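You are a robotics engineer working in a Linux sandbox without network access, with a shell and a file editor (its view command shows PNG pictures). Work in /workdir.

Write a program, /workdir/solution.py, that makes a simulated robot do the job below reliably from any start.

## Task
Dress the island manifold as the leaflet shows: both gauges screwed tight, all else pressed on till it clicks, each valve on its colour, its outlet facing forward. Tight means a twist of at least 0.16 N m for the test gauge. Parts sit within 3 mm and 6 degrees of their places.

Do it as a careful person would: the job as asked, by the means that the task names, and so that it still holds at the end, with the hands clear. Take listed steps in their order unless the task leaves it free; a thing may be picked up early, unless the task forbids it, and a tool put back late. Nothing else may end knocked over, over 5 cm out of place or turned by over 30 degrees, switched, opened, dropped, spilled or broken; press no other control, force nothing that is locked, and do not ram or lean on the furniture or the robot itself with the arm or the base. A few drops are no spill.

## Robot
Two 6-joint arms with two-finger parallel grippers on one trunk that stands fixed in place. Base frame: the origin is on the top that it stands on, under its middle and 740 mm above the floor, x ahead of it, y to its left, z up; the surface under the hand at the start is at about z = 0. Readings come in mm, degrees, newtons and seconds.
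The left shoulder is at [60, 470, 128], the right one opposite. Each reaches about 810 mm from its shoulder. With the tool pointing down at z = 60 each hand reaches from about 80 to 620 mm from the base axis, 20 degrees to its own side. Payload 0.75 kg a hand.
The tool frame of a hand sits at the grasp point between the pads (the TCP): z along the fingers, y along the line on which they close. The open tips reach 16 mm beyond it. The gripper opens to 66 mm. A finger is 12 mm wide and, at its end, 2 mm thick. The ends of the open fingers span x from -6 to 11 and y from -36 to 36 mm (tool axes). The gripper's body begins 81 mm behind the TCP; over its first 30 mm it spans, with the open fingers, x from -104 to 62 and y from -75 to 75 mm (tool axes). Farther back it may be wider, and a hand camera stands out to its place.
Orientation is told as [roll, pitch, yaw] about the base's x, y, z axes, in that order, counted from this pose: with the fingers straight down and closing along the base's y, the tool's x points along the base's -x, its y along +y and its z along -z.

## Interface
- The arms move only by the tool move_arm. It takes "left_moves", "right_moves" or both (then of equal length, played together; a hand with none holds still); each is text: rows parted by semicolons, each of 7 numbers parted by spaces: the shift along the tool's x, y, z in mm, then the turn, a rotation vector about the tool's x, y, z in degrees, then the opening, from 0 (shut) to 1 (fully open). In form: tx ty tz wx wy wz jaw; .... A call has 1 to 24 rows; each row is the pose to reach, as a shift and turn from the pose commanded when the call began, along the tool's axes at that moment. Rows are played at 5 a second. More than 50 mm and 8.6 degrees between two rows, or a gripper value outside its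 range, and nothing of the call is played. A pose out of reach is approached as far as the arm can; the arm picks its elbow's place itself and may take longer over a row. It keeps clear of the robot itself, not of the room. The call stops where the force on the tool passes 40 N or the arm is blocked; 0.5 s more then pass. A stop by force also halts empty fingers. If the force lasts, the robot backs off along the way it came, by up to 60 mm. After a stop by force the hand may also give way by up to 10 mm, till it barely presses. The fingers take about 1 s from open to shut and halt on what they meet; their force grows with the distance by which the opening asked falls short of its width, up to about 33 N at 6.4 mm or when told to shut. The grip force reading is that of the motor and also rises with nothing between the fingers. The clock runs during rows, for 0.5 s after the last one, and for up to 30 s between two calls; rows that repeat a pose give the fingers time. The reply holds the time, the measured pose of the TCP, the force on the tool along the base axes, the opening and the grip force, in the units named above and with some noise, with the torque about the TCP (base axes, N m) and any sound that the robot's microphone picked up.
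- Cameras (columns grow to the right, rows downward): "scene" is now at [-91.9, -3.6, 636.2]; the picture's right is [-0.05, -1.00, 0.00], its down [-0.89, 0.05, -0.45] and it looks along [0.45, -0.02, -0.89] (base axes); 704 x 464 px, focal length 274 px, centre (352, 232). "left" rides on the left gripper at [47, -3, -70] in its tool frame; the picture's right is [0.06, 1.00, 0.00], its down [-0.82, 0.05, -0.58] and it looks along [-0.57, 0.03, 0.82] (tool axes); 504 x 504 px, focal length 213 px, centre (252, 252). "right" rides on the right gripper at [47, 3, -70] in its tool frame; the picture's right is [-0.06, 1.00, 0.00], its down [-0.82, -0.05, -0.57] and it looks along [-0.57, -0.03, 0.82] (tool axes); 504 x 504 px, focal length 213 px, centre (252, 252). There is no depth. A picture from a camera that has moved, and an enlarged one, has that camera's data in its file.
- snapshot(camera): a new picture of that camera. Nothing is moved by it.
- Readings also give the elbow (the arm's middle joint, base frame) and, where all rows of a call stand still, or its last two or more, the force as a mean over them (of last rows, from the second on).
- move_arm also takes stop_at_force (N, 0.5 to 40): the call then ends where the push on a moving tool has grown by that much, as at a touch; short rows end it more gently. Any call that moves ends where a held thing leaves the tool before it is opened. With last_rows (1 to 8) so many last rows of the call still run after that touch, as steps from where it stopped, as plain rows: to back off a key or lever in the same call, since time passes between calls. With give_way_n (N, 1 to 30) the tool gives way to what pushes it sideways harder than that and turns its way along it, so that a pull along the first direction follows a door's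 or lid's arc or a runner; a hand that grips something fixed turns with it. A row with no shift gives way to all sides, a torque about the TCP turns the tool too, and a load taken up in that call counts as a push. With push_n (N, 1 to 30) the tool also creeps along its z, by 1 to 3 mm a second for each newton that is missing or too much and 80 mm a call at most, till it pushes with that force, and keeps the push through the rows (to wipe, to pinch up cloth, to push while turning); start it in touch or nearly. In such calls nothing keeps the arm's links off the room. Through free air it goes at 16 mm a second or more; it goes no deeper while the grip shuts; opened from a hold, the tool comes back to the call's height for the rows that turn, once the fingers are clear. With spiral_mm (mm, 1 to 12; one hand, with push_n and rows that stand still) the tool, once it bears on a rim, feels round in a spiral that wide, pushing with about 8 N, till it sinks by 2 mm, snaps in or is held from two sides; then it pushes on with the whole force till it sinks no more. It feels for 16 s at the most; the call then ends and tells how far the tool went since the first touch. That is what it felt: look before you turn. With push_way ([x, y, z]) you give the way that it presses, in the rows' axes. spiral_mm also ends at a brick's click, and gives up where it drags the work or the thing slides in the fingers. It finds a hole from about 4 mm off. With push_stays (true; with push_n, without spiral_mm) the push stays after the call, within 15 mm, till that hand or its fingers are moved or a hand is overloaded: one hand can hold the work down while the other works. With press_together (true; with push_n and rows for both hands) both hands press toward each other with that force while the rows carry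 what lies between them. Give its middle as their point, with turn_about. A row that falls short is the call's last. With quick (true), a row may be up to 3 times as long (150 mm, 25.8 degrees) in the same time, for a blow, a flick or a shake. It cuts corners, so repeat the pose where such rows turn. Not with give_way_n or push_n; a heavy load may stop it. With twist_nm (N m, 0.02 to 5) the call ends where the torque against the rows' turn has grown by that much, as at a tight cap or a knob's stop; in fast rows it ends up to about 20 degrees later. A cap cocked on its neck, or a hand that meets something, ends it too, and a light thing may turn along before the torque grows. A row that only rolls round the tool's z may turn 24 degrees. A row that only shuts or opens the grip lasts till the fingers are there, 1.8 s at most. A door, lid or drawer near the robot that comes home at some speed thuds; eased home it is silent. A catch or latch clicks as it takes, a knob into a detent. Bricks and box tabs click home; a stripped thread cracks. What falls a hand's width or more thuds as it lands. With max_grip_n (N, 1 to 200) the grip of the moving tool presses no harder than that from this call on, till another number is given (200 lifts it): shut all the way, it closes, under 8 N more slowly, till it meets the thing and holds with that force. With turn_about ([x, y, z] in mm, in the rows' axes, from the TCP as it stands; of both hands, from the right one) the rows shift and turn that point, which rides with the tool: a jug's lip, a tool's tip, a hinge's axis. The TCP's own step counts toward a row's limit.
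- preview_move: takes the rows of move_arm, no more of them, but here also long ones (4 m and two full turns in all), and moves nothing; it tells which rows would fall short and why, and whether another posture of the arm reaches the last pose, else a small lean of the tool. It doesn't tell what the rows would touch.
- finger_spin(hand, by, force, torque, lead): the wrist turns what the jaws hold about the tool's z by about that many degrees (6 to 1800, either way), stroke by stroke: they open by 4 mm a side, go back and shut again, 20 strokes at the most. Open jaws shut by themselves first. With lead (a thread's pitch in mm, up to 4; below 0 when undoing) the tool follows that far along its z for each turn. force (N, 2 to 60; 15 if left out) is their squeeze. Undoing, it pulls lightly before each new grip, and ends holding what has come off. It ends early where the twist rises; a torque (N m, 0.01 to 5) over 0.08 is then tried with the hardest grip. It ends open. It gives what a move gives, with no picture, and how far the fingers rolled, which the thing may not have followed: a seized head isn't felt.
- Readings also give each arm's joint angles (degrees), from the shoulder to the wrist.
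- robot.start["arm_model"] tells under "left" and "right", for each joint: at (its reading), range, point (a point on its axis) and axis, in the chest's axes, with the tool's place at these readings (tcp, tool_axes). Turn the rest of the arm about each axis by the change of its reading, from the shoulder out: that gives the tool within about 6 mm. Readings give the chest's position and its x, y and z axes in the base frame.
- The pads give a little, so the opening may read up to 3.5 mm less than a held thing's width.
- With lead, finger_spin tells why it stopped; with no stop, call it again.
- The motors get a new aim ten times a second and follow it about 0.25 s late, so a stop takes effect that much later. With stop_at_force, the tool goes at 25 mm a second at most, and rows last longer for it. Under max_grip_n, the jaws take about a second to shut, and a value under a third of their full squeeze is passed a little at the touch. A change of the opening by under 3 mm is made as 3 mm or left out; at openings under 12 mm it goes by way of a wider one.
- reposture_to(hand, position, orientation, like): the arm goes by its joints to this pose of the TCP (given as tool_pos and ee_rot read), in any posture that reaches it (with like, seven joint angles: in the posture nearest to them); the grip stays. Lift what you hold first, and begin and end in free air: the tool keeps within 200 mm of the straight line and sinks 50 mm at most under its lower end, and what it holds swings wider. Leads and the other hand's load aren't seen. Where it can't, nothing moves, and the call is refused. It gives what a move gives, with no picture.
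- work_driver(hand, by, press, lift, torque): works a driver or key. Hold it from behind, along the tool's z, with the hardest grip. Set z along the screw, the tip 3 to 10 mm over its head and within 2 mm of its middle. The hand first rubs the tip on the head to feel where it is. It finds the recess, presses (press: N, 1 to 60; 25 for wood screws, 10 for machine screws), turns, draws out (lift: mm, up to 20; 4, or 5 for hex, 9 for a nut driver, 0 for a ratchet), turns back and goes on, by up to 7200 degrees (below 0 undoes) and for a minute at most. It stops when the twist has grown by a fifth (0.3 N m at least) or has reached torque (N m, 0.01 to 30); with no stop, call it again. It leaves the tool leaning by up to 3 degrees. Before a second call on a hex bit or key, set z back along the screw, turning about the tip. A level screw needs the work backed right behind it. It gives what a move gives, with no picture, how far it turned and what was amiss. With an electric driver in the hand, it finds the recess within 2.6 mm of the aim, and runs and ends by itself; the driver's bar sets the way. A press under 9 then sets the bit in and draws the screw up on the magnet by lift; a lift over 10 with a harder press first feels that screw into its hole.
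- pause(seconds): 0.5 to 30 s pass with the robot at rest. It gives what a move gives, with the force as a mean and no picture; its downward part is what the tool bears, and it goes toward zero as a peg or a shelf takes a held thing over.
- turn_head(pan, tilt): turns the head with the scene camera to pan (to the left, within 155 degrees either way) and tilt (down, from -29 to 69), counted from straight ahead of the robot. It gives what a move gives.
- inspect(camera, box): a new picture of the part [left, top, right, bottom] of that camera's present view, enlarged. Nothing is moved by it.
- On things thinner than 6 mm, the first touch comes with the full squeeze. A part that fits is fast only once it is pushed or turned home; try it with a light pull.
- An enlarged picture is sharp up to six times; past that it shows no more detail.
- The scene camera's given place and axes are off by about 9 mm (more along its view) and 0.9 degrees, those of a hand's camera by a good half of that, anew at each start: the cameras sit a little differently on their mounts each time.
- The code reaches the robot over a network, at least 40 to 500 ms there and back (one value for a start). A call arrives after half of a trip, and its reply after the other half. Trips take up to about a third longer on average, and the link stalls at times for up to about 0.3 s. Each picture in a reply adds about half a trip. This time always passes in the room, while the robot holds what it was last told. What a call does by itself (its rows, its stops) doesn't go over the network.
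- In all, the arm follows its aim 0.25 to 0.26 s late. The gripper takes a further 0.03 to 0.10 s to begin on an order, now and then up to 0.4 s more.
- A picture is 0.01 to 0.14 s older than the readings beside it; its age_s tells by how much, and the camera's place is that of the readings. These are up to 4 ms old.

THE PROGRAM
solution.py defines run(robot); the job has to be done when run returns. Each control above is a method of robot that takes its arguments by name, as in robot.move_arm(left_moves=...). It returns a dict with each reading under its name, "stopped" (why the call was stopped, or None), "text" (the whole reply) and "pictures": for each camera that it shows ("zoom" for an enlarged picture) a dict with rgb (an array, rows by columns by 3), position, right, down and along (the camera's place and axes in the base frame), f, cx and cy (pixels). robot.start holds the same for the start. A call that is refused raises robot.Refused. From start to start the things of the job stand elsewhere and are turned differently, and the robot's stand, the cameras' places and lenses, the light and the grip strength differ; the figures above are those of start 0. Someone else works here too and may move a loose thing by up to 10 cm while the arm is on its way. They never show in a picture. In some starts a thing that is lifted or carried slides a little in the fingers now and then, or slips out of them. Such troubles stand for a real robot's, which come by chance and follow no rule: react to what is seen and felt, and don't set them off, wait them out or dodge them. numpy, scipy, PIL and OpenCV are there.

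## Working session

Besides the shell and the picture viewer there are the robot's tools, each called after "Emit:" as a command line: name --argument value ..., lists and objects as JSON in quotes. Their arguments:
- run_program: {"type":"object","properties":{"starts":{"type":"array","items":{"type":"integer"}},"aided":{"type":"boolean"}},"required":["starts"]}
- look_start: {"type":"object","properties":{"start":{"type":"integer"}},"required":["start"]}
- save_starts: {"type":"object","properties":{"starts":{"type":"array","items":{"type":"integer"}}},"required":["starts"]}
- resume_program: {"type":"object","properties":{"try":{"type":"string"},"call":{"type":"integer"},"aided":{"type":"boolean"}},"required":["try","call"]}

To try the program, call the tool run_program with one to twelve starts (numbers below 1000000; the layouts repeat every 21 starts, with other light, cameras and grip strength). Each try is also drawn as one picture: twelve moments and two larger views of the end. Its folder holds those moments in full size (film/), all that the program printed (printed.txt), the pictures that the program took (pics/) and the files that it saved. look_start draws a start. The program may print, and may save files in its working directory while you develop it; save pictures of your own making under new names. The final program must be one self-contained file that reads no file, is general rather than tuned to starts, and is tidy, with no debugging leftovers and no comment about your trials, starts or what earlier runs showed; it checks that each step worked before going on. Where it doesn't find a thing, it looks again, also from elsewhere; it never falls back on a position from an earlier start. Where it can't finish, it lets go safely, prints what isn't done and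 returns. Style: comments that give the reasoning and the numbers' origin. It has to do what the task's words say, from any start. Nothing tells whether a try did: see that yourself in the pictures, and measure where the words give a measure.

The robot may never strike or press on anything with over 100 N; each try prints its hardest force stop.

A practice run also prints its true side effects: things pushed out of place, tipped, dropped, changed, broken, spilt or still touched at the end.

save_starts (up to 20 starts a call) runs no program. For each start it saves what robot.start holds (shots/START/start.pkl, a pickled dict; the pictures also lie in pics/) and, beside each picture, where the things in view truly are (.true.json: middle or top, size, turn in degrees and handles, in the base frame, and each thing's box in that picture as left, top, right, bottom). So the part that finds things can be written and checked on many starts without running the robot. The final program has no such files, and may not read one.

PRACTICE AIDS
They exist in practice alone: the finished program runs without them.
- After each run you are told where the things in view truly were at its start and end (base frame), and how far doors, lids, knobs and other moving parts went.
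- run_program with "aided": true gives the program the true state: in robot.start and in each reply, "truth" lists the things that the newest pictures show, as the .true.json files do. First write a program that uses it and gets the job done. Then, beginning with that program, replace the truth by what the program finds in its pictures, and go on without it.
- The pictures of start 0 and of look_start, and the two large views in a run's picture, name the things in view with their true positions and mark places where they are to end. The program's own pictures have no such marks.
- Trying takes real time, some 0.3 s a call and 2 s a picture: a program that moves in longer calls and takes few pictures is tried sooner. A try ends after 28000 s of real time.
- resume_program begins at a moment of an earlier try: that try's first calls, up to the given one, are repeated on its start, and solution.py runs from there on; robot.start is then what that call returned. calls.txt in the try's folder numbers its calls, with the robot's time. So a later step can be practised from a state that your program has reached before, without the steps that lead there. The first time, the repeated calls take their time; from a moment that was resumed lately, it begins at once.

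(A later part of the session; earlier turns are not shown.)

Emit:
run_program --starts '[24,25,26,27,37,38,39,40,41,43,53,54]'

```text
start 24: the program ran to its end; ended at 1495 s after 908 calls; force stops 0; side effects: none; picture: runs/029_start24/film.png
truly, at the start (base frame, mm): red banded valve middle [418.0, 249.0, 12.0], turned 94.0 degrees; red handwheel middle [190.0, 103.0, 10.0], turned 92.0 degrees; yellow banded valve middle [507.0, 236.0, 12.0], turned 133.0 degrees; red handwheel middle [103.0, 49.0, 10.0], turned -103.0 degrees; blue banded valve middle [146.0, 273.0, 12.0], turned 97.0 degrees; blue handwheel middle [196.0, -73.0, 10.0], turned -144.0 degrees; green banded valve middle [203.0, 388.0, 12.0], turned -160.0 degrees; blue handwheel middle [108.0, -180.0, 10.0], turned 34.0 degrees; white banded valve middle [496.0, 491.0, 12.0], turned -133.0 degrees; blue handwheel middle [404.0, -305.0, 10.0], turned -39.0 degrees; test gauge middle [353.0, -479.0, 25.0], turned -99.0 degrees; water hammer arrester middle [327.0, 366.0, 13.0], turned -85.0 degrees; red supply pipe middle [415.0, 389.0, 61.0], turned -84.0 degrees; test gauge middle [362.0, -209.0, 25.0], turned 29.0 degrees; water hammer arrester middle [244.0, -267.0, 13.0], turned -24.0 degrees; blue supply pipe middle [420.0, 333.0, 61.0], turned -84.0 degrees
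truly, at the end (base frame, mm): red banded valve middle [355.0, -25.0, 98.0], turned -89.0 degrees; red handwheel middle [362.0, -85.0, 128.0], turned 77.0 degrees; yellow banded valve middle [355.0, -85.0, 98.0], turned -92.0 degrees; red handwheel middle [362.0, -25.0, 128.0], turned 167.0 degrees; blue banded valve middle [270.0, -26.0, 98.0], turned -89.0 degrees; blue handwheel middle [278.0, -145.0, 128.0], turned -175.0 degrees; green banded valve middle [271.0, -85.0, 98.0], turned -89.0 degrees; blue handwheel middle [277.0, -26.0, 128.0], turned 108.0 degrees; white banded valve middle [271.0, -145.0, 98.0], turned -90.0 degrees; blue handwheel middle [278.0, -85.0, 128.0], turned -151.0 degrees; test gauge middle [362.0, 100.0, 91.0], turned 126.0 degrees; water hammer arrester middle [278.0, 35.0, 113.0], turned 165.0 degrees; red supply pipe middle [362.0, 160.0, 121.0], turned -122.0 degrees; test gauge middle [278.0, 100.0, 91.0], turned -17.0 degrees; water hammer arrester middle [362.0, 35.0, 113.0], turned -177.0 degrees; blue supply pipe middle [278.0, 160.0, 121.0], turned 88.0 degrees
908 The manifold is dressed.
calls 908 pics 259 sim 1495 cpu 192 real 1943

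start 25: the program ran to its end; ended at 1764 s after 910 calls; force stops 0; side effects: none; picture: runs/029_start25/film.png
truly, at the start (base frame, mm): red banded valve middle [101.0, 79.0, 12.0], turned 158.0 degrees; red handwheel middle [64.0, -68.0, 10.0], turned -171.0 degrees; yellow banded valve middle [196.0, 475.0, 12.0], turned -137.0 degrees; red handwheel middle [432.0, -6.0, 10.0], turned 155.0 degrees; blue banded valve middle [169.0, 12.0, 12.0], turned -177.0 degrees; blue handwheel middle [158.0, -94.0, 10.0], turned 104.0 degrees; green banded valve middle [293.0, 352.0, 12.0], turned -12.0 degrees; blue handwheel middle [100.0, -268.0, 10.0], turned 56.0 degrees; white banded valve middle [135.0, 250.0, 12.0], turned -81.0 degrees; blue handwheel middle [401.0, -255.0, 10.0], turned 144.0 degrees; test gauge middle [304.0, -242.0, 25.0], turned -175.0 degrees; water hammer arrester middle [450.0, 127.0, 13.0], turned -81.0 degrees; red supply pipe middle [445.0, 335.0, 61.0], turned -104.0 degrees; test gauge middle [320.0, -327.0, 25.0], turned 7.0 degrees; water hammer arrester middle [366.0, -485.0, 13.0], turned 30.0 degrees; blue supply pipe middle [432.0, 280.0, 61.0], turned -104.0 degrees
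truly, at the end (base frame, mm): red banded valve middle [354.0, -25.0, 98.0], turned -89.0 degrees; red handwheel middle [361.0, -25.0, 128.0], turned 35.0 degrees; yellow banded valve middle [355.0, -85.0, 98.0], turned -89.0 degrees; red handwheel middle [362.0, -85.0, 128.0], turned 42.0 degrees; blue banded valve middle [271.0, -25.0, 98.0], turned -89.0 degrees; blue handwheel middle [278.0, -85.0, 128.0], turned -122.0 degrees; green banded valve middle [271.0, -85.0, 98.0], turned -87.0 degrees; blue handwheel middle [278.0, -145.0, 128.0], turned 139.0 degrees; white banded valve middle [271.0, -145.0, 98.0], turned -87.0 degrees; blue handwheel middle [278.0, -24.0, 128.0], turned -149.0 degrees; test gauge middle [362.0, 100.0, 91.0], turned 66.0 degrees; water hammer arrester middle [362.0, 35.0, 113.0], turned 161.0 degrees; red supply pipe middle [362.0, 160.0, 121.0], turned 70.0 degrees; test gauge middle [278.0, 100.0, 91.0], turned 49.0 degrees; water hammer arrester middle [278.0, 35.0, 113.0], turned -73.0 degrees; blue supply pipe middle [278.0, 160.0, 121.0], turned 130.0 degrees
910 The manifold is dressed.
calls 910 pics 257 sim 1764 cpu 182 real 2103

start 26: the program ran to its end; ended at 1527 s after 894 calls; force stops 0; side effects: none; picture: runs/029_start26/film.png
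truly, at the start (base frame, mm): red banded valve middle [326.0, 421.0, 12.0], turned 144.0 degrees; red handwheel middle [330.0, -271.0, 10.0], turned 33.0 degrees; yellow banded valve middle [176.0, 241.0, 12.0], turned 86.0 degrees; red handwheel middle [203.0, -133.0, 10.0], turned -136.0 degrees; blue banded valve middle [193.0, 464.0, 12.0], turned -71.0 degrees; blue handwheel middle [263.0, -266.0, 10.0], turned -101.0 degrees; green banded valve middle [80.0, 259.0, 12.0], turned -41.0 degrees; blue handwheel middle [432.0, -425.0, 10.0], turned 85.0 degrees; white banded valve middle [100.0, 85.0, 12.0], turned -106.0 degrees; blue handwheel middle [448.0, -212.0, 10.0], turned -108.0 degrees; test gauge middle [189.0, 51.0, 25.0], turned 93.0 degrees; water hammer arrester middle [522.0, 356.0, 13.0], turned -105.0 degrees; red supply pipe middle [408.0, 292.0, 61.0], turned -101.0 degrees; test gauge middle [246.0, -448.0, 25.0], turned 158.0 degrees; water hammer arrester middle [97.0, -335.0, 13.0], turned -24.0 degrees; blue supply pipe middle [397.0, 237.0, 61.0], turned -101.0 degrees
truly, at the end (base frame, mm): red banded valve middle [354.0, -25.0, 98.0], turned -89.0 degrees; red handwheel middle [361.0, -26.0, 128.0], turned -42.0 degrees; yellow banded valve middle [355.0, -85.0, 98.0], turned -89.0 degrees; red handwheel middle [362.0, -85.0, 128.0], turned -33.0 degrees; blue banded valve middle [271.0, -25.0, 98.0], turned -90.0 degrees; blue handwheel middle [278.0, -86.0, 128.0], turned 100.0 degrees; green banded valve middle [271.0, -85.0, 98.0], turned -89.0 degrees; blue handwheel middle [278.0, -25.0, 128.0], turned -149.0 degrees; white banded valve middle [271.0, -145.0, 98.0], turned -91.0 degrees; blue handwheel middle [278.0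, -145.0, 128.0], turned 34.0 degrees; test gauge middle [362.0, 100.0, 91.0], turned 41.0 degrees; water hammer arrester middle [362.0, 35.0, 113.0], turned -88.0 degrees; red supply pipe middle [362.0, 160.0, 121.0], turned -101.0 degrees; test gauge middle [278.0, 100.0, 91.0], turned -132.0 degrees; water hammer arrester middle [278.0, 35.0, 113.0], turned 120.0 degrees; blue supply pipe middle [278.0, 160.0, 121.0], turned 123.0 degrees
894 The manifold is dressed.
calls 894 pics 255 sim 1527 cpu 167 real 1926

start 27: the program ran to its end; ended at 1622 s after 944 calls; force stops 0; side effects: none; picture: runs/029_start27/film.png
truly, at the start (base frame, mm): red banded valve middle [194.0, 249.0, 12.0], turned 63.0 degrees; red handwheel middle [147.0, -316.0, 10.0], turned -160.0 degrees; yellow banded valve middle [220.0, 119.0, 32.0], turned 47.0 degrees; red handwheel middle [255.0, -398.0, 10.0], turned 9.0 degrees; blue banded valve middle [436.0, 122.0, 12.0], turned 116.0 degrees; blue handwheel middle [196.0, -178.0, 10.0], turned -27.0 degrees; green banded valve middle [535.0, 263.0, 12.0], turned -172.0 degrees; blue handwheel middle [183.0, -404.0, 10.0], turned 77.0 degrees; white banded valve middle [200.0, 359.0, 12.0], turned 169.0 degrees; blue handwheel middle [139.0, -104.0, 10.0], turned -135.0 degrees; test gauge middle [438.0, -45.0, 25.0], turned 162.0 degrees; water hammer arrester middle [298.0, 250.0, 13.0], turned -30.0 degrees; red supply pipe middle [422.0, 355.0, 61.0], turned -69.0 degrees; test gauge middle [471.0, -284.0, 25.0], turned -164.0 degrees; water hammer arrester middle [296.0, -267.0, 13.0], turned 52.0 degrees; blue supply pipe middle [442.0, 303.0, 61.0], turned -69.0 degrees
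truly, at the end (base frame, mm): red banded valve middle [355.0, -25.0, 98.0], turned -90.0 degrees; red handwheel middle [361.0, -85.0, 128.0], turned -25.0 degrees; yellow banded valve middle [354.0, -85.0, 98.0], turned -90.0 degrees; red handwheel middle [362.0, -25.0, 128.0], turned -172.0 degrees; blue banded valve middle [271.0, -25.0, 98.0], turned -90.0 degrees; blue handwheel middle [278.0, -85.0, 128.0], turned 100.0 degrees; green banded valve middle [271.0, -85.0, 98.0], turned -89.0 degrees; blue handwheel middle [278.0, -145.0, 128.0], turned -13.0 degrees; white banded valve middle [271.0, -145.0, 98.0], turned -90.0 degrees; blue handwheel middle [278.0, -25.0, 128.0], turned 110.0 degrees; test gauge middle [362.0, 100.0, 91.0], turned 164.0 degrees; water hammer arrester middle [278.0, 35.0, 113.0], turned -76.0 degrees; red supply pipe middle [362.0, 160.0, 121.0], turned -62.0 degrees; test gauge middle [278.0, 100.0, 91.0], turned -105.0 degrees; water hammer arrester middle [362.0, 35.0, 113.0], turned 103.0 degrees; blue supply pipe middle [278.0, 160.0, 121.0], turned 126.0 degrees
944 The manifold is dressed.
calls 944 pics 266 sim 1622 cpu 192 real 2042

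start 37: the program ran to its end; ended at 1637 s after 841 calls; force stops 0; side effects: mf valve white is still touched; mf gauge cold is still touched; picture: runs/029_start37/film.png
truly, at the start (base frame, mm): red banded valve middle [324.0, 262.0, 12.0], turned -91.0 degrees; red handwheel middle [564.0, -499.0, 10.0], turned 98.0 degrees; yellow banded valve middle [211.0, 397.0, 12.0], turned -5.0 degrees; red handwheel middle [156.0, 35.0, 10.0], turned 68.0 degrees; blue banded valve middle [297.0, 190.0, 12.0], turned 24.0 degrees; blue handwheel middle [171.0, -137.0, 10.0], turned -137.0 degrees; green banded valve middle [393.0, 383.0, 12.0], turned 71.0 degrees; blue handwheel middle [233.0, -428.0, 10.0], turned -55.0 degrees; white banded valve middle [32.0, 85.0, 12.0], turned 69.0 degrees; blue handwheel middle [438.0, -196.0, 10.0], turned 9.0 degrees; test gauge middle [412.0, -291.0, 25.0], turned -161.0 degrees; water hammer arrester middle [220.0, 291.0, 13.0], turned 98.0 degrees; red supply pipe middle [434.0, 315.0, 61.0], turned -85.0 degrees; test gauge middle [195.0, -508.0, 25.0], turned 85.0 degrees; water hammer arrester middle [474.0, -384.0, 13.0], turned 50.0 degrees; blue supply pipe middle [439.0, 259.0, 61.0], turned -85.0 degrees
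truly, at the end (base frame, mm): red banded valve middle [355.0, -75.0, 98.0], turned -90.0 degrees; red handwheel middle [564.0, -499.0, 10.0], turned 98.0 degrees; yellow banded valve middle [355.0, -135.0, 99.0], turned -90.0 degrees; red handwheel middle [156.0, 35.0, 10.0], turned 68.0 degrees; blue banded valve middle [271.0, -76.0, 98.0], turned -90.0 degrees; blue handwheel middle [171.0, -137.0, 10.0], turned -137.0 degrees; green banded valve middle [271.0, -135.0, 98.0], turned -89.0 degrees; blue handwheel middle [233.0, -428.0, 10.0], turned -55.0 degrees; white banded valve middle [46.0, 72.0, 452.0], turned 43.0 degrees; blue handwheel middle [438.0, -196.0, 10.0], turned 9.0 degrees; water hammer arrester middle [362.0, -15.0, 113.0], turned -178.0 degrees; red supply pipe middle [362.0, 110.0, 121.0], turned -115.0 degrees; test gauge middle [278.0, 50.0, 91.0], turned 131.0 degrees; water hammer arrester middle [278.0, -15.0, 113.0], turned -42.0 degrees; brass stop end middle [362.0, -195.0, 82.0], turned 83.0 degrees
836 parking the left arm: the right arm finds no free way
837 parking the left arm: the right arm finds no free way
838 parking the right arm: the right arm finds no free way
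839 parking the right arm: the right arm finds no free way
840 parking the right arm: the right arm finds no free way
841 Not done: front white valve, back red handwheel on the red valve, back red handwheel on the yellow valve, fron
calls 841 pics 204 sim 1636 cpu 231 real 2083

start 38: the program ran to its end; ended at 1688 s after 980 calls; force stops 0; side effects: none; picture: runs/029_start38/film.png
truly, at the start (base frame, mm): red banded valve middle [512.0, 302.0, 12.0], turned -142.0 degrees; red handwheel middle [75.0, -265.0, 10.0], turned -17.0 degrees; yellow banded valve middle [225.0, 446.0, 12.0], turned -158.0 degrees; red handwheel middle [207.0, -81.0, 10.0], turned -49.0 degrees; blue banded valve middle [137.0, 157.0, 12.0], turned 122.0 degrees; green banded valve middle [162.0, 335.0, 12.0], turned -163.0 degrees; blue handwheel middle [151.0, -326.0, 10.0], turned 51.0 degrees; white banded valve middle [481.0, 428.0, 12.0], turned 9.0 degrees; blue handwheel middle [286.0, -432.0, 10.0], turned 74.0 degrees; test gauge middle [396.0, -262.0, 25.0], turned -87.0 degrees; water hammer arrester middle [300.0, 337.0, 13.0], turned -99.0 degrees; red supply pipe middle [405.0, 324.0, 61.0], turned -85.0 degrees; test gauge middle [437.0, -159.0, 25.0], turned 176.0 degrees; water hammer arrester middle [266.0, -211.0, 13.0], turned 12.0 degrees; blue supply pipe middle [410.0, 268.0, 61.0], turned -85.0 degrees; brass stop end middle [318.0, -368.0, 16.0], turned -137.0 degrees
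truly, at the end (base frame, mm): red banded valve middle [354.0, -25.0, 98.0], turned -89.0 degrees; red handwheel middle [361.0, -25.0, 128.0], turned 87.0 degrees; yellow banded valve middle [355.0, -85.0, 98.0], turned -90.0 degrees; red handwheel middle [362.0, -85.0, 128.0], turned -50.0 degrees; blue banded valve middle [271.0, -25.0, 98.0], turned -90.0 degrees; blue handwheel middle [278.0, -25.0, 128.0], turned -150.0 degrees; green banded valve middle [271.0, -85.0, 98.0], turned -92.0 degrees; blue handwheel middle [278.0, -145.0, 128.0], turned -37.0 degrees; white banded valve middle [271.0, -145.0, 98.0], turned -91.0 degrees; blue handwheel middle [278.0, -85.0, 128.0], turned -150.0 degrees; test gauge middle [278.0, 100.0, 91.0], turned -56.0 degrees; water hammer arrester middle [362.0, 35.0, 113.0], turned 159.0 degrees; red supply pipe middle [362.0, 160.0, 121.0], turned -62.0 degrees; test gauge middle [362.0, 100.0, 91.0], turned -123.0 degrees; water hammer arrester middle [278.0, 35.0, 113.0], turned 171.0 degrees; blue supply pipe middle [278.0, 160.0, 121.0], turned 149.0 degrees
980 The manifold is dressed.
calls 980 pics 277 sim 1688 cpu 173 real 2117

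start 39: the program ran to its end; ended at 1860 s after 938 calls; force stops 0; side effects: none; picture: runs/029_start39/film.png
truly, at the start (base frame, mm): red banded valve middle [520.0, 299.0, 12.0], turned -115.0 degrees; red handwheel middle [272.0, -395.0, 10.0], turned -134.0 degrees; yellow banded valve middle [245.0, 250.0, 12.0], turned 116.0 degrees; red handwheel middle [284.0, -279.0, 10.0], turned 26.0 degrees; blue banded valve middle [434.0, 206.0, 12.0], turned 123.0 degrees; blue handwheel middle [107.0, -307.0, 10.0], turned -142.0 degrees; green banded valve middle [162.0, 55.0, 12.0], turned -143.0 degrees; blue handwheel middle [199.0, -519.0, 10.0], turned -81.0 degrees; white banded valve middle [293.0, 450.0, 12.0], turned -44.0 degrees; blue handwheel middle [349.0, -228.0, 10.0], turned 56.0 degrees; test gauge middle [485.0, -343.0, 25.0], turned 4.0 degrees; water hammer arrester middle [93.0, 261.0, 13.0], turned 92.0 degrees; red supply pipe middle [405.0, 418.0, 61.0], turned -68.0 degrees; test gauge middle [211.0, -167.0, 25.0], turned -79.0 degrees; water hammer arrester middle [368.0, -360.0, 13.0], turned -129.0 degrees; blue supply pipe middle [426.0, 367.0, 61.0], turned -68.0 degrees
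truly, at the end (base frame, mm): red banded valve middle [355.0, -25.0, 98.0], turned -90.0 degrees; red handwheel middle [362.0, -85.0, 128.0], turned -14.0 degrees; yellow banded valve middle [355.0, -85.0, 98.0], turned -90.0 degrees; red handwheel middle [362.0, -25.0, 128.0], turned 154.0 degrees; blue banded valve middle [271.0, -25.0, 98.0], turned -90.0 degrees; blue handwheel middle [278.0, -84.0, 128.0], turned 7.0 degrees; green banded valve middle [271.0, -85.0, 98.0], turned -89.0 degrees; blue handwheel middle [278.0, -145.0, 128.0], turned 114.0 degrees; white banded valve middle [271.0, -145.0, 98.0], turned -91.0 degrees; blue handwheel middle [278.0, -25.0, 128.0], turned -161.0 degrees; test gauge middle [278.0, 100.0, 91.0], turned 63.0 degrees; water hammer arrester middle [278.0, 35.0, 113.0], turned 88.0 degrees; red supply pipe middle [362.0, 160.0, 121.0], turned -112.0 degrees; test gauge middle [362.0, 100.0, 91.0], turned 164.0 degrees; water hammer arrester middle [362.0, 35.0, 113.0], turned -75.0 degrees; blue supply pipe middle [278.0, 160.0, 121.0], turned 160.0 degrees
938 The manifold is dressed.
calls 938 pics 265 sim 1859 cpu 187 real 2189

start 40: the program ran to its end; ended at 1697 s after 993 calls; force stops 0; side effects: none; picture: runs/029_start40/film.png
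truly, at the start (base frame, mm): red banded valve middle [155.0, 298.0, 12.0], turned 127.0 degrees; red handwheel middle [130.0, 102.0, 10.0], turned -141.0 degrees; yellow banded valve middle [406.0, 296.0, 12.0], turned -38.0 degrees; red handwheel middle [155.0, 27.0, 10.0], turned -144.0 degrees; blue banded valve middle [518.0, 343.0, 12.0], turned -112.0 degrees; blue handwheel middle [443.0, -204.0, 10.0], turned 42.0 degrees; green banded valve middle [394.0, 216.0, 12.0], turned 73.0 degrees; blue handwheel middle [255.0, -175.0, 10.0], turned 117.0 degrees; white banded valve middle [159.0, 189.0, 12.0], turned -50.0 degrees; blue handwheel middle [185.0, -185.0, 10.0], turned 155.0 degrees; test gauge middle [189.0, -275.0, 25.0], turned 2.0 degrees; water hammer arrester middle [232.0, 423.0, 13.0], turned -15.0 degrees; red supply pipe middle [353.0, 449.0, 61.0], turned -91.0 degrees; test gauge middle [164.0, -69.0, 25.0], turned 168.0 degrees; water hammer arrester middle [401.0, -114.0, 13.0], turned -109.0 degrees; blue supply pipe middle [353.0, 393.0, 61.0], turned -91.0 degrees
truly, at the end (base frame, mm): red banded valve middle [305.0, 25.0, 98.0], turned -92.0 degrees; red handwheel middle [313.0, 24.0, 128.0], turned -104.0 degrees; yellow banded valve middle [305.0, -35.0, 98.0], turned -90.0 degrees; red handwheel middle [312.0, -36.0, 128.0], turned -16.0 degrees; blue banded valve middle [221.0, 25.0, 98.0], turned -90.0 degrees; blue handwheel middle [228.0, 25.0, 128.0], turned 0.0 degrees; green banded valve middle [221.0, -35.0, 98.0], turned -89.0 degrees; blue handwheel middle [228.0, -95.0, 128.0], turned 161.0 degrees; white banded valve middle [221.0, -95.0, 98.0], turned -92.0 degrees; blue handwheel middle [229.0, -35.0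, 128.0], turned -46.0 degrees; test gauge middle [228.0, 150.0, 91.0], turned -147.0 degrees; water hammer arrester middle [228.0, 85.0, 113.0], turned 102.0 degrees; red supply pipe middle [312.0, 210.0, 121.0], turned 76.0 degrees; test gauge middle [312.0, 150.0, 91.0], turned 81.0 degrees; water hammer arrester middle [312.0, 85.0, 113.0], turned -69.0 degrees; blue supply pipe middle [228.0, 210.0, 121.0], turned 91.0 degrees
986 back cap: no hand can take the cap
987 back cap: no hand can take the cap
988 back cap: no hand can take the cap
989 back cap: no hand can take the cap
990 back cap: no hand can take the cap
993 Not done: back cap
calls 993 pics 253 sim 1698 cpu 208 real 2138

start 41: the program ran to its end; ended at 1879 s after 1056 calls; force stops 0; side effects: none; picture: runs/029_start41/film.png
truly, at the start (base frame, mm): red banded valve middle [329.0, 420.0, 12.0], turned -156.0 degrees; red handwheel middle [427.0, -442.0, 10.0], turned -69.0 degrees; yellow banded valve middle [195.0, -2.0, 12.0], turned 86.0 degrees; red handwheel middle [364.0, -305.0, 10.0], turned 127.0 degrees; blue banded valve middle [156.0, 177.0, 12.0], turned -156.0 degrees; blue handwheel middle [213.0, -451.0, 10.0], turned 34.0 degrees; green banded valve middle [102.0, 69.0, 12.0], turned -129.0 degrees; blue handwheel middle [362.0, -229.0, 10.0], turned -73.0 degrees; white banded valve middle [223.0, 423.0, 12.0], turned -129.0 degrees; blue handwheel middle [429.0, 72.0, 10.0], turned -34.0 degrees; test gauge middle [266.0, -266.0, 25.0], turned 19.0 degrees; water hammer arrester middle [-4.0, 228.0, 13.0], turned 112.0 degrees; red supply pipe middle [453.0, 377.0, 61.0], turned -101.0 degrees; test gauge middle [184.0, -149.0, 25.0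], turned -174.0 degrees; water hammer arrester middle [116.0, -181.0, 13.0], turned 79.0 degrees; blue supply pipe middle [443.0, 322.0, 61.0], turned -101.0 degrees
truly, at the end (base frame, mm): red banded valve middle [354.0, -25.0, 98.0], turned -90.0 degrees; red handwheel middle [361.0, -25.0, 128.0], turned -109.0 degrees; yellow banded valve middle [355.0, -85.0, 98.0], turned -90.0 degrees; red handwheel middle [362.0, -85.0, 128.0], turned -152.0 degrees; blue banded valve middle [271.0, -25.0, 98.0], turned -89.0 degrees; blue handwheel middle [278.0, -85.0, 128.0], turned 169.0 degrees; green banded valve middle [271.0, -85.0, 98.0], turned -91.0 degrees; blue handwheel middle [278.0, -25.0, 128.0], turned -111.0 degrees; white banded valve middle [271.0, -145.0, 98.0], turned -89.0 degrees; blue handwheel middle [261.0, 293.0, 10.0], turned -131.0 degrees; test gauge middle [278.0, 100.0, 91.0], turned -3.0 degrees; water hammer arrester middle [278.0, 35.0, 113.0], turned 179.0 degrees; red supply pipe middle [362.0, 160.0, 121.0], turned 111.0 degrees; test gauge middle [362.0, 100.0, 91.0], turned 59.0 degrees; water hammer arrester middle [362.0, 35.0, 113.0], turned 180.0 degrees; blue supply pipe middle [278.0, 160.0, 121.0], turned -69.0 degrees
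1023 front blue handwheel on the white valve: the manifold is not where it was
1028 front blue handwheel on the white valve: the manifold is not where it was
1033 front blue handwheel on the white valve: the manifold is not where it was
1038 front blue handwheel on the white valve: the manifold is not where it was
1043 front blue handwheel on the white valve: the manifold is not where it was
1056 Not done: front blue handwheel on the white valve
calls 1056 pics 302 sim 1878 cpu 185 real 2250

start 43: the program ran to its end; ended at 1424 s after 875 calls; force stops 0; side effects: none; picture: runs/029_start43/film.png
truly, at the start (base frame, mm): red banded valve middle [492.0, 306.0, 12.0], turned 138.0 degrees; red handwheel middle [308.0, -407.0, 10.0], turned 106.0 degrees; yellow banded valve middle [109.0, 72.0, 12.0], turned -152.0 degrees; red handwheel middle [202.0, -132.0, 10.0], turned -115.0 degrees; blue banded valve middle [211.0, 272.0, 12.0], turned -1.0 degrees; blue handwheel middle [390.0, -431.0, 10.0], turned 19.0 degrees; green banded valve middle [484.0, 417.0, 12.0], turned 165.0 degrees; blue handwheel middle [133.0, -150.0, 10.0], turned 148.0 degrees; white banded valve middle [198.0, 149.0, 12.0], turned 0.0 degrees; blue handwheel middle [369.0, -250.0, 10.0], turned -172.0 degrees; test gauge middle [163.0, -358.0, 25.0], turned -107.0 degrees; water hammer arrester middle [465.0, 231.0, 12.0], turned -36.0 degrees; red supply pipe middle [376.0, 363.0, 61.0], turned -104.0 degrees; test gauge middle [454.0, -252.0, 25.0], turned -157.0 degrees; water hammer arrester middle [361.0, -346.0, 13.0], turned 178.0 degrees; blue supply pipe middle [362.0, 308.0, 61.0], turned -104.0 degrees
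truly, at the end (base frame, mm): red banded valve middle [355.0, -25.0, 98.0], turned -89.0 degrees; red handwheel middle [362.0, -25.0, 128.0], turned -102.0 degrees; yellow banded valve middle [355.0, -85.0, 98.0], turned -90.0 degrees; red handwheel middle [362.0, -85.0, 128.0], turned -25.0 degrees; blue banded valve middle [271.0, -25.0, 98.0], turned -90.0 degrees; blue handwheel middle [278.0, -85.0, 128.0], turned 166.0 degrees; green banded valve middle [271.0, -85.0, 98.0], turned -89.0 degrees; blue handwheel middle [278.0, -145.0, 128.0], turned 41.0 degrees; white banded valve middle [271.0, -145.0, 98.0], turned -87.0 degrees; blue handwheel middle [278.0, -25.0, 128.0], turned 17.0 degrees; test gauge middle [278.0, 100.0, 91.0], turned 136.0 degrees; water hammer arrester middle [278.0, 35.0, 113.0], turned 31.0 degrees; red supply pipe middle [362.0, 160.0, 121.0], turned 70.0 degrees; test gauge middle [362.0, 100.0, 91.0], turned 91.0 degrees; water hammer arrester middle [362.0, 35.0, 113.0], turned -79.0 degrees; blue supply pipe middle [278.0, 160.0, 121.0], turned 136.0 degrees
875 The manifold is dressed.
calls 875 pics 249 sim 1424 cpu 174 real 1893

start 53: the program ran to its end; ended at 1805 s after 987 calls; force stops 0; side effects: none; picture: runs/029_start53/film.png
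truly, at the start (base frame, mm): red banded valve middle [283.0, 582.0, 12.0], turned 131.0 degrees; red handwheel middle [371.0, -273.0, 10.0], turned 80.0 degrees; yellow banded valve middle [419.0, 346.0, 12.0], turned 55.0 degrees; red handwheel middle [150.0, 74.0, 10.0], turned 136.0 degrees; blue banded valve middle [86.0, 167.0, 12.0], turned -37.0 degrees; blue handwheel middle [408.0, -199.0, 10.0], turned 58.0 degrees; green banded valve middle [424.0, 427.0, 12.0], turned 86.0 degrees; blue handwheel middle [526.0, -216.0, 10.0], turned 43.0 degrees; white banded valve middle [453.0, 177.0, 12.0], turned 24.0 degrees; blue handwheel middle [222.0, -176.0, 10.0], turned -31.0 degrees; test gauge middle [385.0, -457.0, 25.0], turned 178.0 degrees; water hammer arrester middle [435.0, 220.0, 47.0], turned 34.0 degrees; red supply pipe middle [306.0, 401.0, 61.0], turned -69.0 degrees; test gauge middle [84.0, -98.0, 25.0], turned 125.0 degrees; water hammer arrester middle [278.0, -355.0, 13.0], turned -159.0 degrees; blue supply pipe middle [326.0, 349.0, 61.0], turned -69.0 degrees
truly, at the end (base frame, mm): red banded valve middle [355.0, 25.0, 98.0], turned -88.0 degrees; red handwheel middle [362.0, -35.0, 128.0], turned -4.0 degrees; yellow banded valve middle [355.0, -35.0, 98.0], turned -91.0 degrees; red handwheel middle [362.0, 25.0, 128.0], turned 54.0 degrees; blue banded valve middle [271.0, 25.0, 98.0], turned -90.0 degrees; blue handwheel middle [278.0, 25.0, 128.0], turned 5.0 degrees; green banded valve middle [271.0, -35.0, 98.0], turned -91.0 degrees; blue handwheel middle [278.0, -35.0, 128.0], turned 73.0 degrees; white banded valve middle [270.0, -95.0, 98.0], turned -90.0 degrees; blue handwheel middle [277.0, -96.0, 128.0],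 turned -172.0 degrees; test gauge middle [278.0, 150.0, 91.0], turned -144.0 degrees; water hammer arrester middle [362.0, 85.0, 113.0], turned 35.0 degrees; red supply pipe middle [362.0, 210.0, 121.0], turned -120.0 degrees; test gauge middle [362.0, 150.0, 91.0], turned 80.0 degrees; water hammer arrester middle [278.0, 85.0, 113.0], turned 37.0 degrees; blue supply pipe middle [278.0, 210.0, 121.0], turned -161.0 degrees
987 The manifold is dressed.
calls 987 pics 295 sim 1805 cpu 196 real 2221

start 54: the program ran to its end; ended at 3551 s after 1949 calls; force stops 0; side effects: none; picture: runs/029_start54/film.png
truly, at the start (base frame, mm): red banded valve middle [502.0, 466.0, 12.0], turned -91.0 degrees; red handwheel middle [452.0, -115.0, 10.0], turned -44.0 degrees; yellow banded valve middle [434.0, -36.0, 12.0], turned 120.0 degrees; red handwheel middle [208.0, 137.0, 10.0], turned -3.0 degrees; blue banded valve middle [255.0, 432.0, 12.0], turned 164.0 degrees; blue handwheel middle [224.0, -332.0, 10.0], turned -110.0 degrees; green banded valve middle [513.0, 335.0, 12.0], turned -33.0 degrees; blue handwheel middle [118.0, -328.0, 10.0], turned 53.0 degrees; white banded valve middle [259.0, 281.0, 12.0], turned -154.0 degrees; blue handwheel middle [403.0, -331.0, 10.0], turned -108.0 degrees; test gauge middle [528.0, -345.0, 25.0], turned 158.0 degrees; water hammer arrester middle [52.0, 225.0, 13.0], turned 71.0 degrees; red supply pipe middle [385.0, 394.0, 61.0], turned -82.0 degrees; test gauge middle [397.0, -219.0, 25.0], turned 108.0 degrees; water hammer arrester middle [312.0, -251.0, 13.0], turned 63.0 degrees; blue supply pipe middle [392.0, 338.0, 61.0], turned -82.0 degrees
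truly, at the end (base frame, mm): red banded valve middle [355.0, -25.0, 98.0], turned -89.0 degrees; red handwheel middle [362.0, -85.0, 128.0], turned 91.0 degrees; yellow banded valve middle [355.0, -85.0, 98.0], turned -90.0 degrees; red handwheel middle [362.0, -25.0, 128.0], turned -102.0 degrees; blue banded valve middle [270.0, -26.0, 98.0], turned -89.0 degrees; blue handwheel middle [278.0, -85.0, 128.0], turned 75.0 degrees; green banded valve middle [271.0, -85.0, 98.0], turned -90.0 degrees; blue handwheel middle [278.0, -144.0, 128.0], turned 158.0 degrees; white banded valve middle [271.0, -145.0, 98.0], turned -91.0 degrees; blue handwheel middle [277.0, -26.0, 128.0], turned 20.0 degrees; test gauge middle [278.0, 100.0, 91.0], turned -143.0 degrees; water hammer arrester middle [278.0, 35.0, 113.0], turned -102.0 degrees; red supply pipe middle [362.0, 160.0, 121.0], turned -127.0 degrees; test gauge middle [362.0, 100.0, 91.0], turned -2.0 degrees; water hammer arrester middle [362.0, 35.0, 113.0], turned -180.0 degrees; blue supply pipe middle [278.0, 160.0, 121.0], turned -97.0 degrees
1231 front blue handwheel on the green valve: the blue handwheel doesn't go onto its seat
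1371 front blue handwheel on the green valve: the blue handwheel doesn't go onto its seat
1507 front blue handwheel on the green valve: the blue handwheel doesn't go onto its seat
1626 front blue handwheel on the green valve: the blue handwheel doesn't go onto its seat
1743 front blue handwheel on the green valve: the blue handwheel doesn't go onto its seat
1949 The manifold is dressed.
calls 1949 pics 659 sim 3551 cpu 384 real 4298
```

```bash
cd /workdir/dev; export OMP_NUM_THREADS=1 OPENBLAS_NUM_THREADS=1; python3 ana.py 029_start37 | tail -60 | cut -c1-220
```

```text
810 1560 set_down white valve [28, 84, 12]  | calls 0 pics 0 sim 0 cpu 0
810 SAY back red handwheel on the red valve: the right arm finds no free way | calls 1 pics 0
811 1563 set_down white valve [28, 84, 12]  | calls 0 pics 0 sim 0 cpu 0
811 SAY back red handwheel on the red valve: the right arm finds no free way | calls 1 pics 0
812 1565 set_down white valve [28, 84, 12]  | calls 0 pics 0 sim 0 cpu 0
812 SAY back red handwheel on the red valve: the right arm finds no free way | calls 1 pics 0
813 1568 set_down white valve [28, 84, 12]  | calls 0 pics 0 sim 0 cpu 0
813 SAY back red handwheel on the red valve: the right arm finds no free way | calls 1 pics 0
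814 1570 set_down white valve [28, 84, 12]  | calls 0 pics 0 sim 0 cpu 0
814 SAY back red handwheel on the yellow valve: the right arm finds no free way | calls 1 pics 0
815 1573 set_down white valve [28, 84, 12]  | calls 0 pics 0 sim 0 cpu 0
815 SAY back red handwheel on the yellow valve: the right arm finds no free way | calls 1 pics 0
816 1575 set_down white valve [28, 84, 12]  | calls 0 pics 0 sim 0 cpu 0
816 SAY back red handwheel on the yellow valve: the right arm finds no free way | calls 1 pics 0
817 1578 set_down white valve [28, 84, 12]  | calls 0 pics 0 sim 0 cpu 0
817 SAY back red handwheel on the yellow valve: the right arm finds no free way | calls 1 pics 0
818 1580 set_down white valve [28, 84, 12]  | calls 0 pics 0 sim 0 cpu 0
818 SAY back red handwheel on the yellow valve: the right arm finds no free way | calls 1 pics 0
819 1583 set_down white valve [28, 84, 12]  | calls 0 pics 0 sim 0 cpu 0
819 SAY back red handwheel on the yellow valve: the right arm finds no free way | calls 1 pics 0
820 1585 set_down white valve [28, 84, 12]  | calls 0 pics 0 sim 0 cpu 0
820 SAY back red handwheel on the yellow valve: the right arm finds no free way | calls 1 pics 0
821 1588 set_down white valve [28, 84, 12]  | calls 0 pics 0 sim 0 cpu 0
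821 SAY front blue handwheel on the blue valve: the right arm finds no free way | calls 1 pics 0
822 1590 set_down white valve [28, 84, 12]  | calls 0 pics 0 sim 0 cpu 0
822 SAY front blue handwheel on the blue valve: the right arm finds no free way | calls 1 pics 0
823 1593 set_down white valve [28, 84, 12]  | calls 0 pics 0 sim 0 cpu 0
823 SAY front blue handwheel on the blue valve: the right arm finds no free way | calls 1 pics 0
824 1595 set_down white valve [28, 84, 12]  | calls 0 pics 0 sim 0 cpu 0
824 SAY front blue handwheel on the blue valve: the right arm finds no free way | calls 1 pics 0
825 1598 set_down white valve [28, 84, 12]  | calls 0 pics 0 sim 0 cpu 0
825 SAY front blue handwheel on the blue valve: the right arm finds no free way | calls 1 pics 0
826 1600 set_down white valve [28, 84, 12]  | calls 0 pics 0 sim 0 cpu 0
826 SAY front blue handwheel on the blue valve: the right arm finds no free way | calls 1 pics 0
827 1603 set_down white valve [28, 84, 12]  | calls 0 pics 0 sim 0 cpu 0
827 SAY front blue handwheel on the blue valve: the right arm finds no free way | calls 1 pics 0
828 1605 set_down white valve [28, 84, 12]  | calls 0 pics 0 sim 0 cpu 0
828 SAY front blue handwheel on the green valve: the right arm finds no free way | calls 1 pics 0
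829 1608 set_down white valve [28, 84, 12]  | calls 0 pics 0 sim 0 cpu 0
829 SAY front blue handwheel on the green valve: the right arm finds no free way | calls 1 pics 0
830 1610 set_down white valve [28, 84, 12]  | calls 0 pics 0 sim 0 cpu 0
830 SAY front blue handwheel on the green valve: the right arm finds no free way | calls 1 pics 0
831 1613 set_down white valve [28, 84, 12]  | calls 0 pics 0 sim 0 cpu 0
831 SAY front blue handwheel on the green valve: the right arm finds no free way | calls 1 pics 0
832 1615 set_down white valve [28, 84, 12]  | calls 0 pics 0 sim 0 cpu 0
832 SAY front blue handwheel on the green valve: the right arm finds no free way | calls 1 pics 0
833 1618 set_down white valve [28, 84, 12]  | calls 0 pics 0 sim 0 cpu 0
833 SAY front blue handwheel on the green valve: the right arm finds no free way | calls 1 pics 0
834 1620 set_down white valve [28, 84, 12]  | calls 0 pics 0 sim 0 cpu 0
834 SAY front blue handwheel on the green valve: the right arm finds no free way | calls 1 pics 0
835 1623 set_down white valve [28, 84, 12]  | calls 0 pics 0 sim 0 cpu 0
835 SAY parking the left arm: the right arm finds no free way | calls 1 pics 0
836 1625 set_down white valve [28, 84, 12]  | calls 0 pics 0 sim 0 cpu 0
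836 SAY parking the left arm: the right arm finds no free way | calls 1 pics 0
837 1628 set_down white valve [28, 84, 12]  | calls 0 pics 0 sim 0 cpu 0
837 SAY parking the left arm: the right arm finds no free way | calls 1 pics 0
838 SAY parking the right arm: the right arm finds no free way | calls 1 pics 0
839 SAY parking the right arm: the right arm finds no free way | calls 1 pics 0
840 SAY parking the right arm: the right arm finds no free way | calls 1 pics 0
841 SAY Not done: front white valve, back red handwheel on the red valve, back red handwheel on the yellow valve, front blue handwheel on the blue valve, fron | calls 0 pics 0
```

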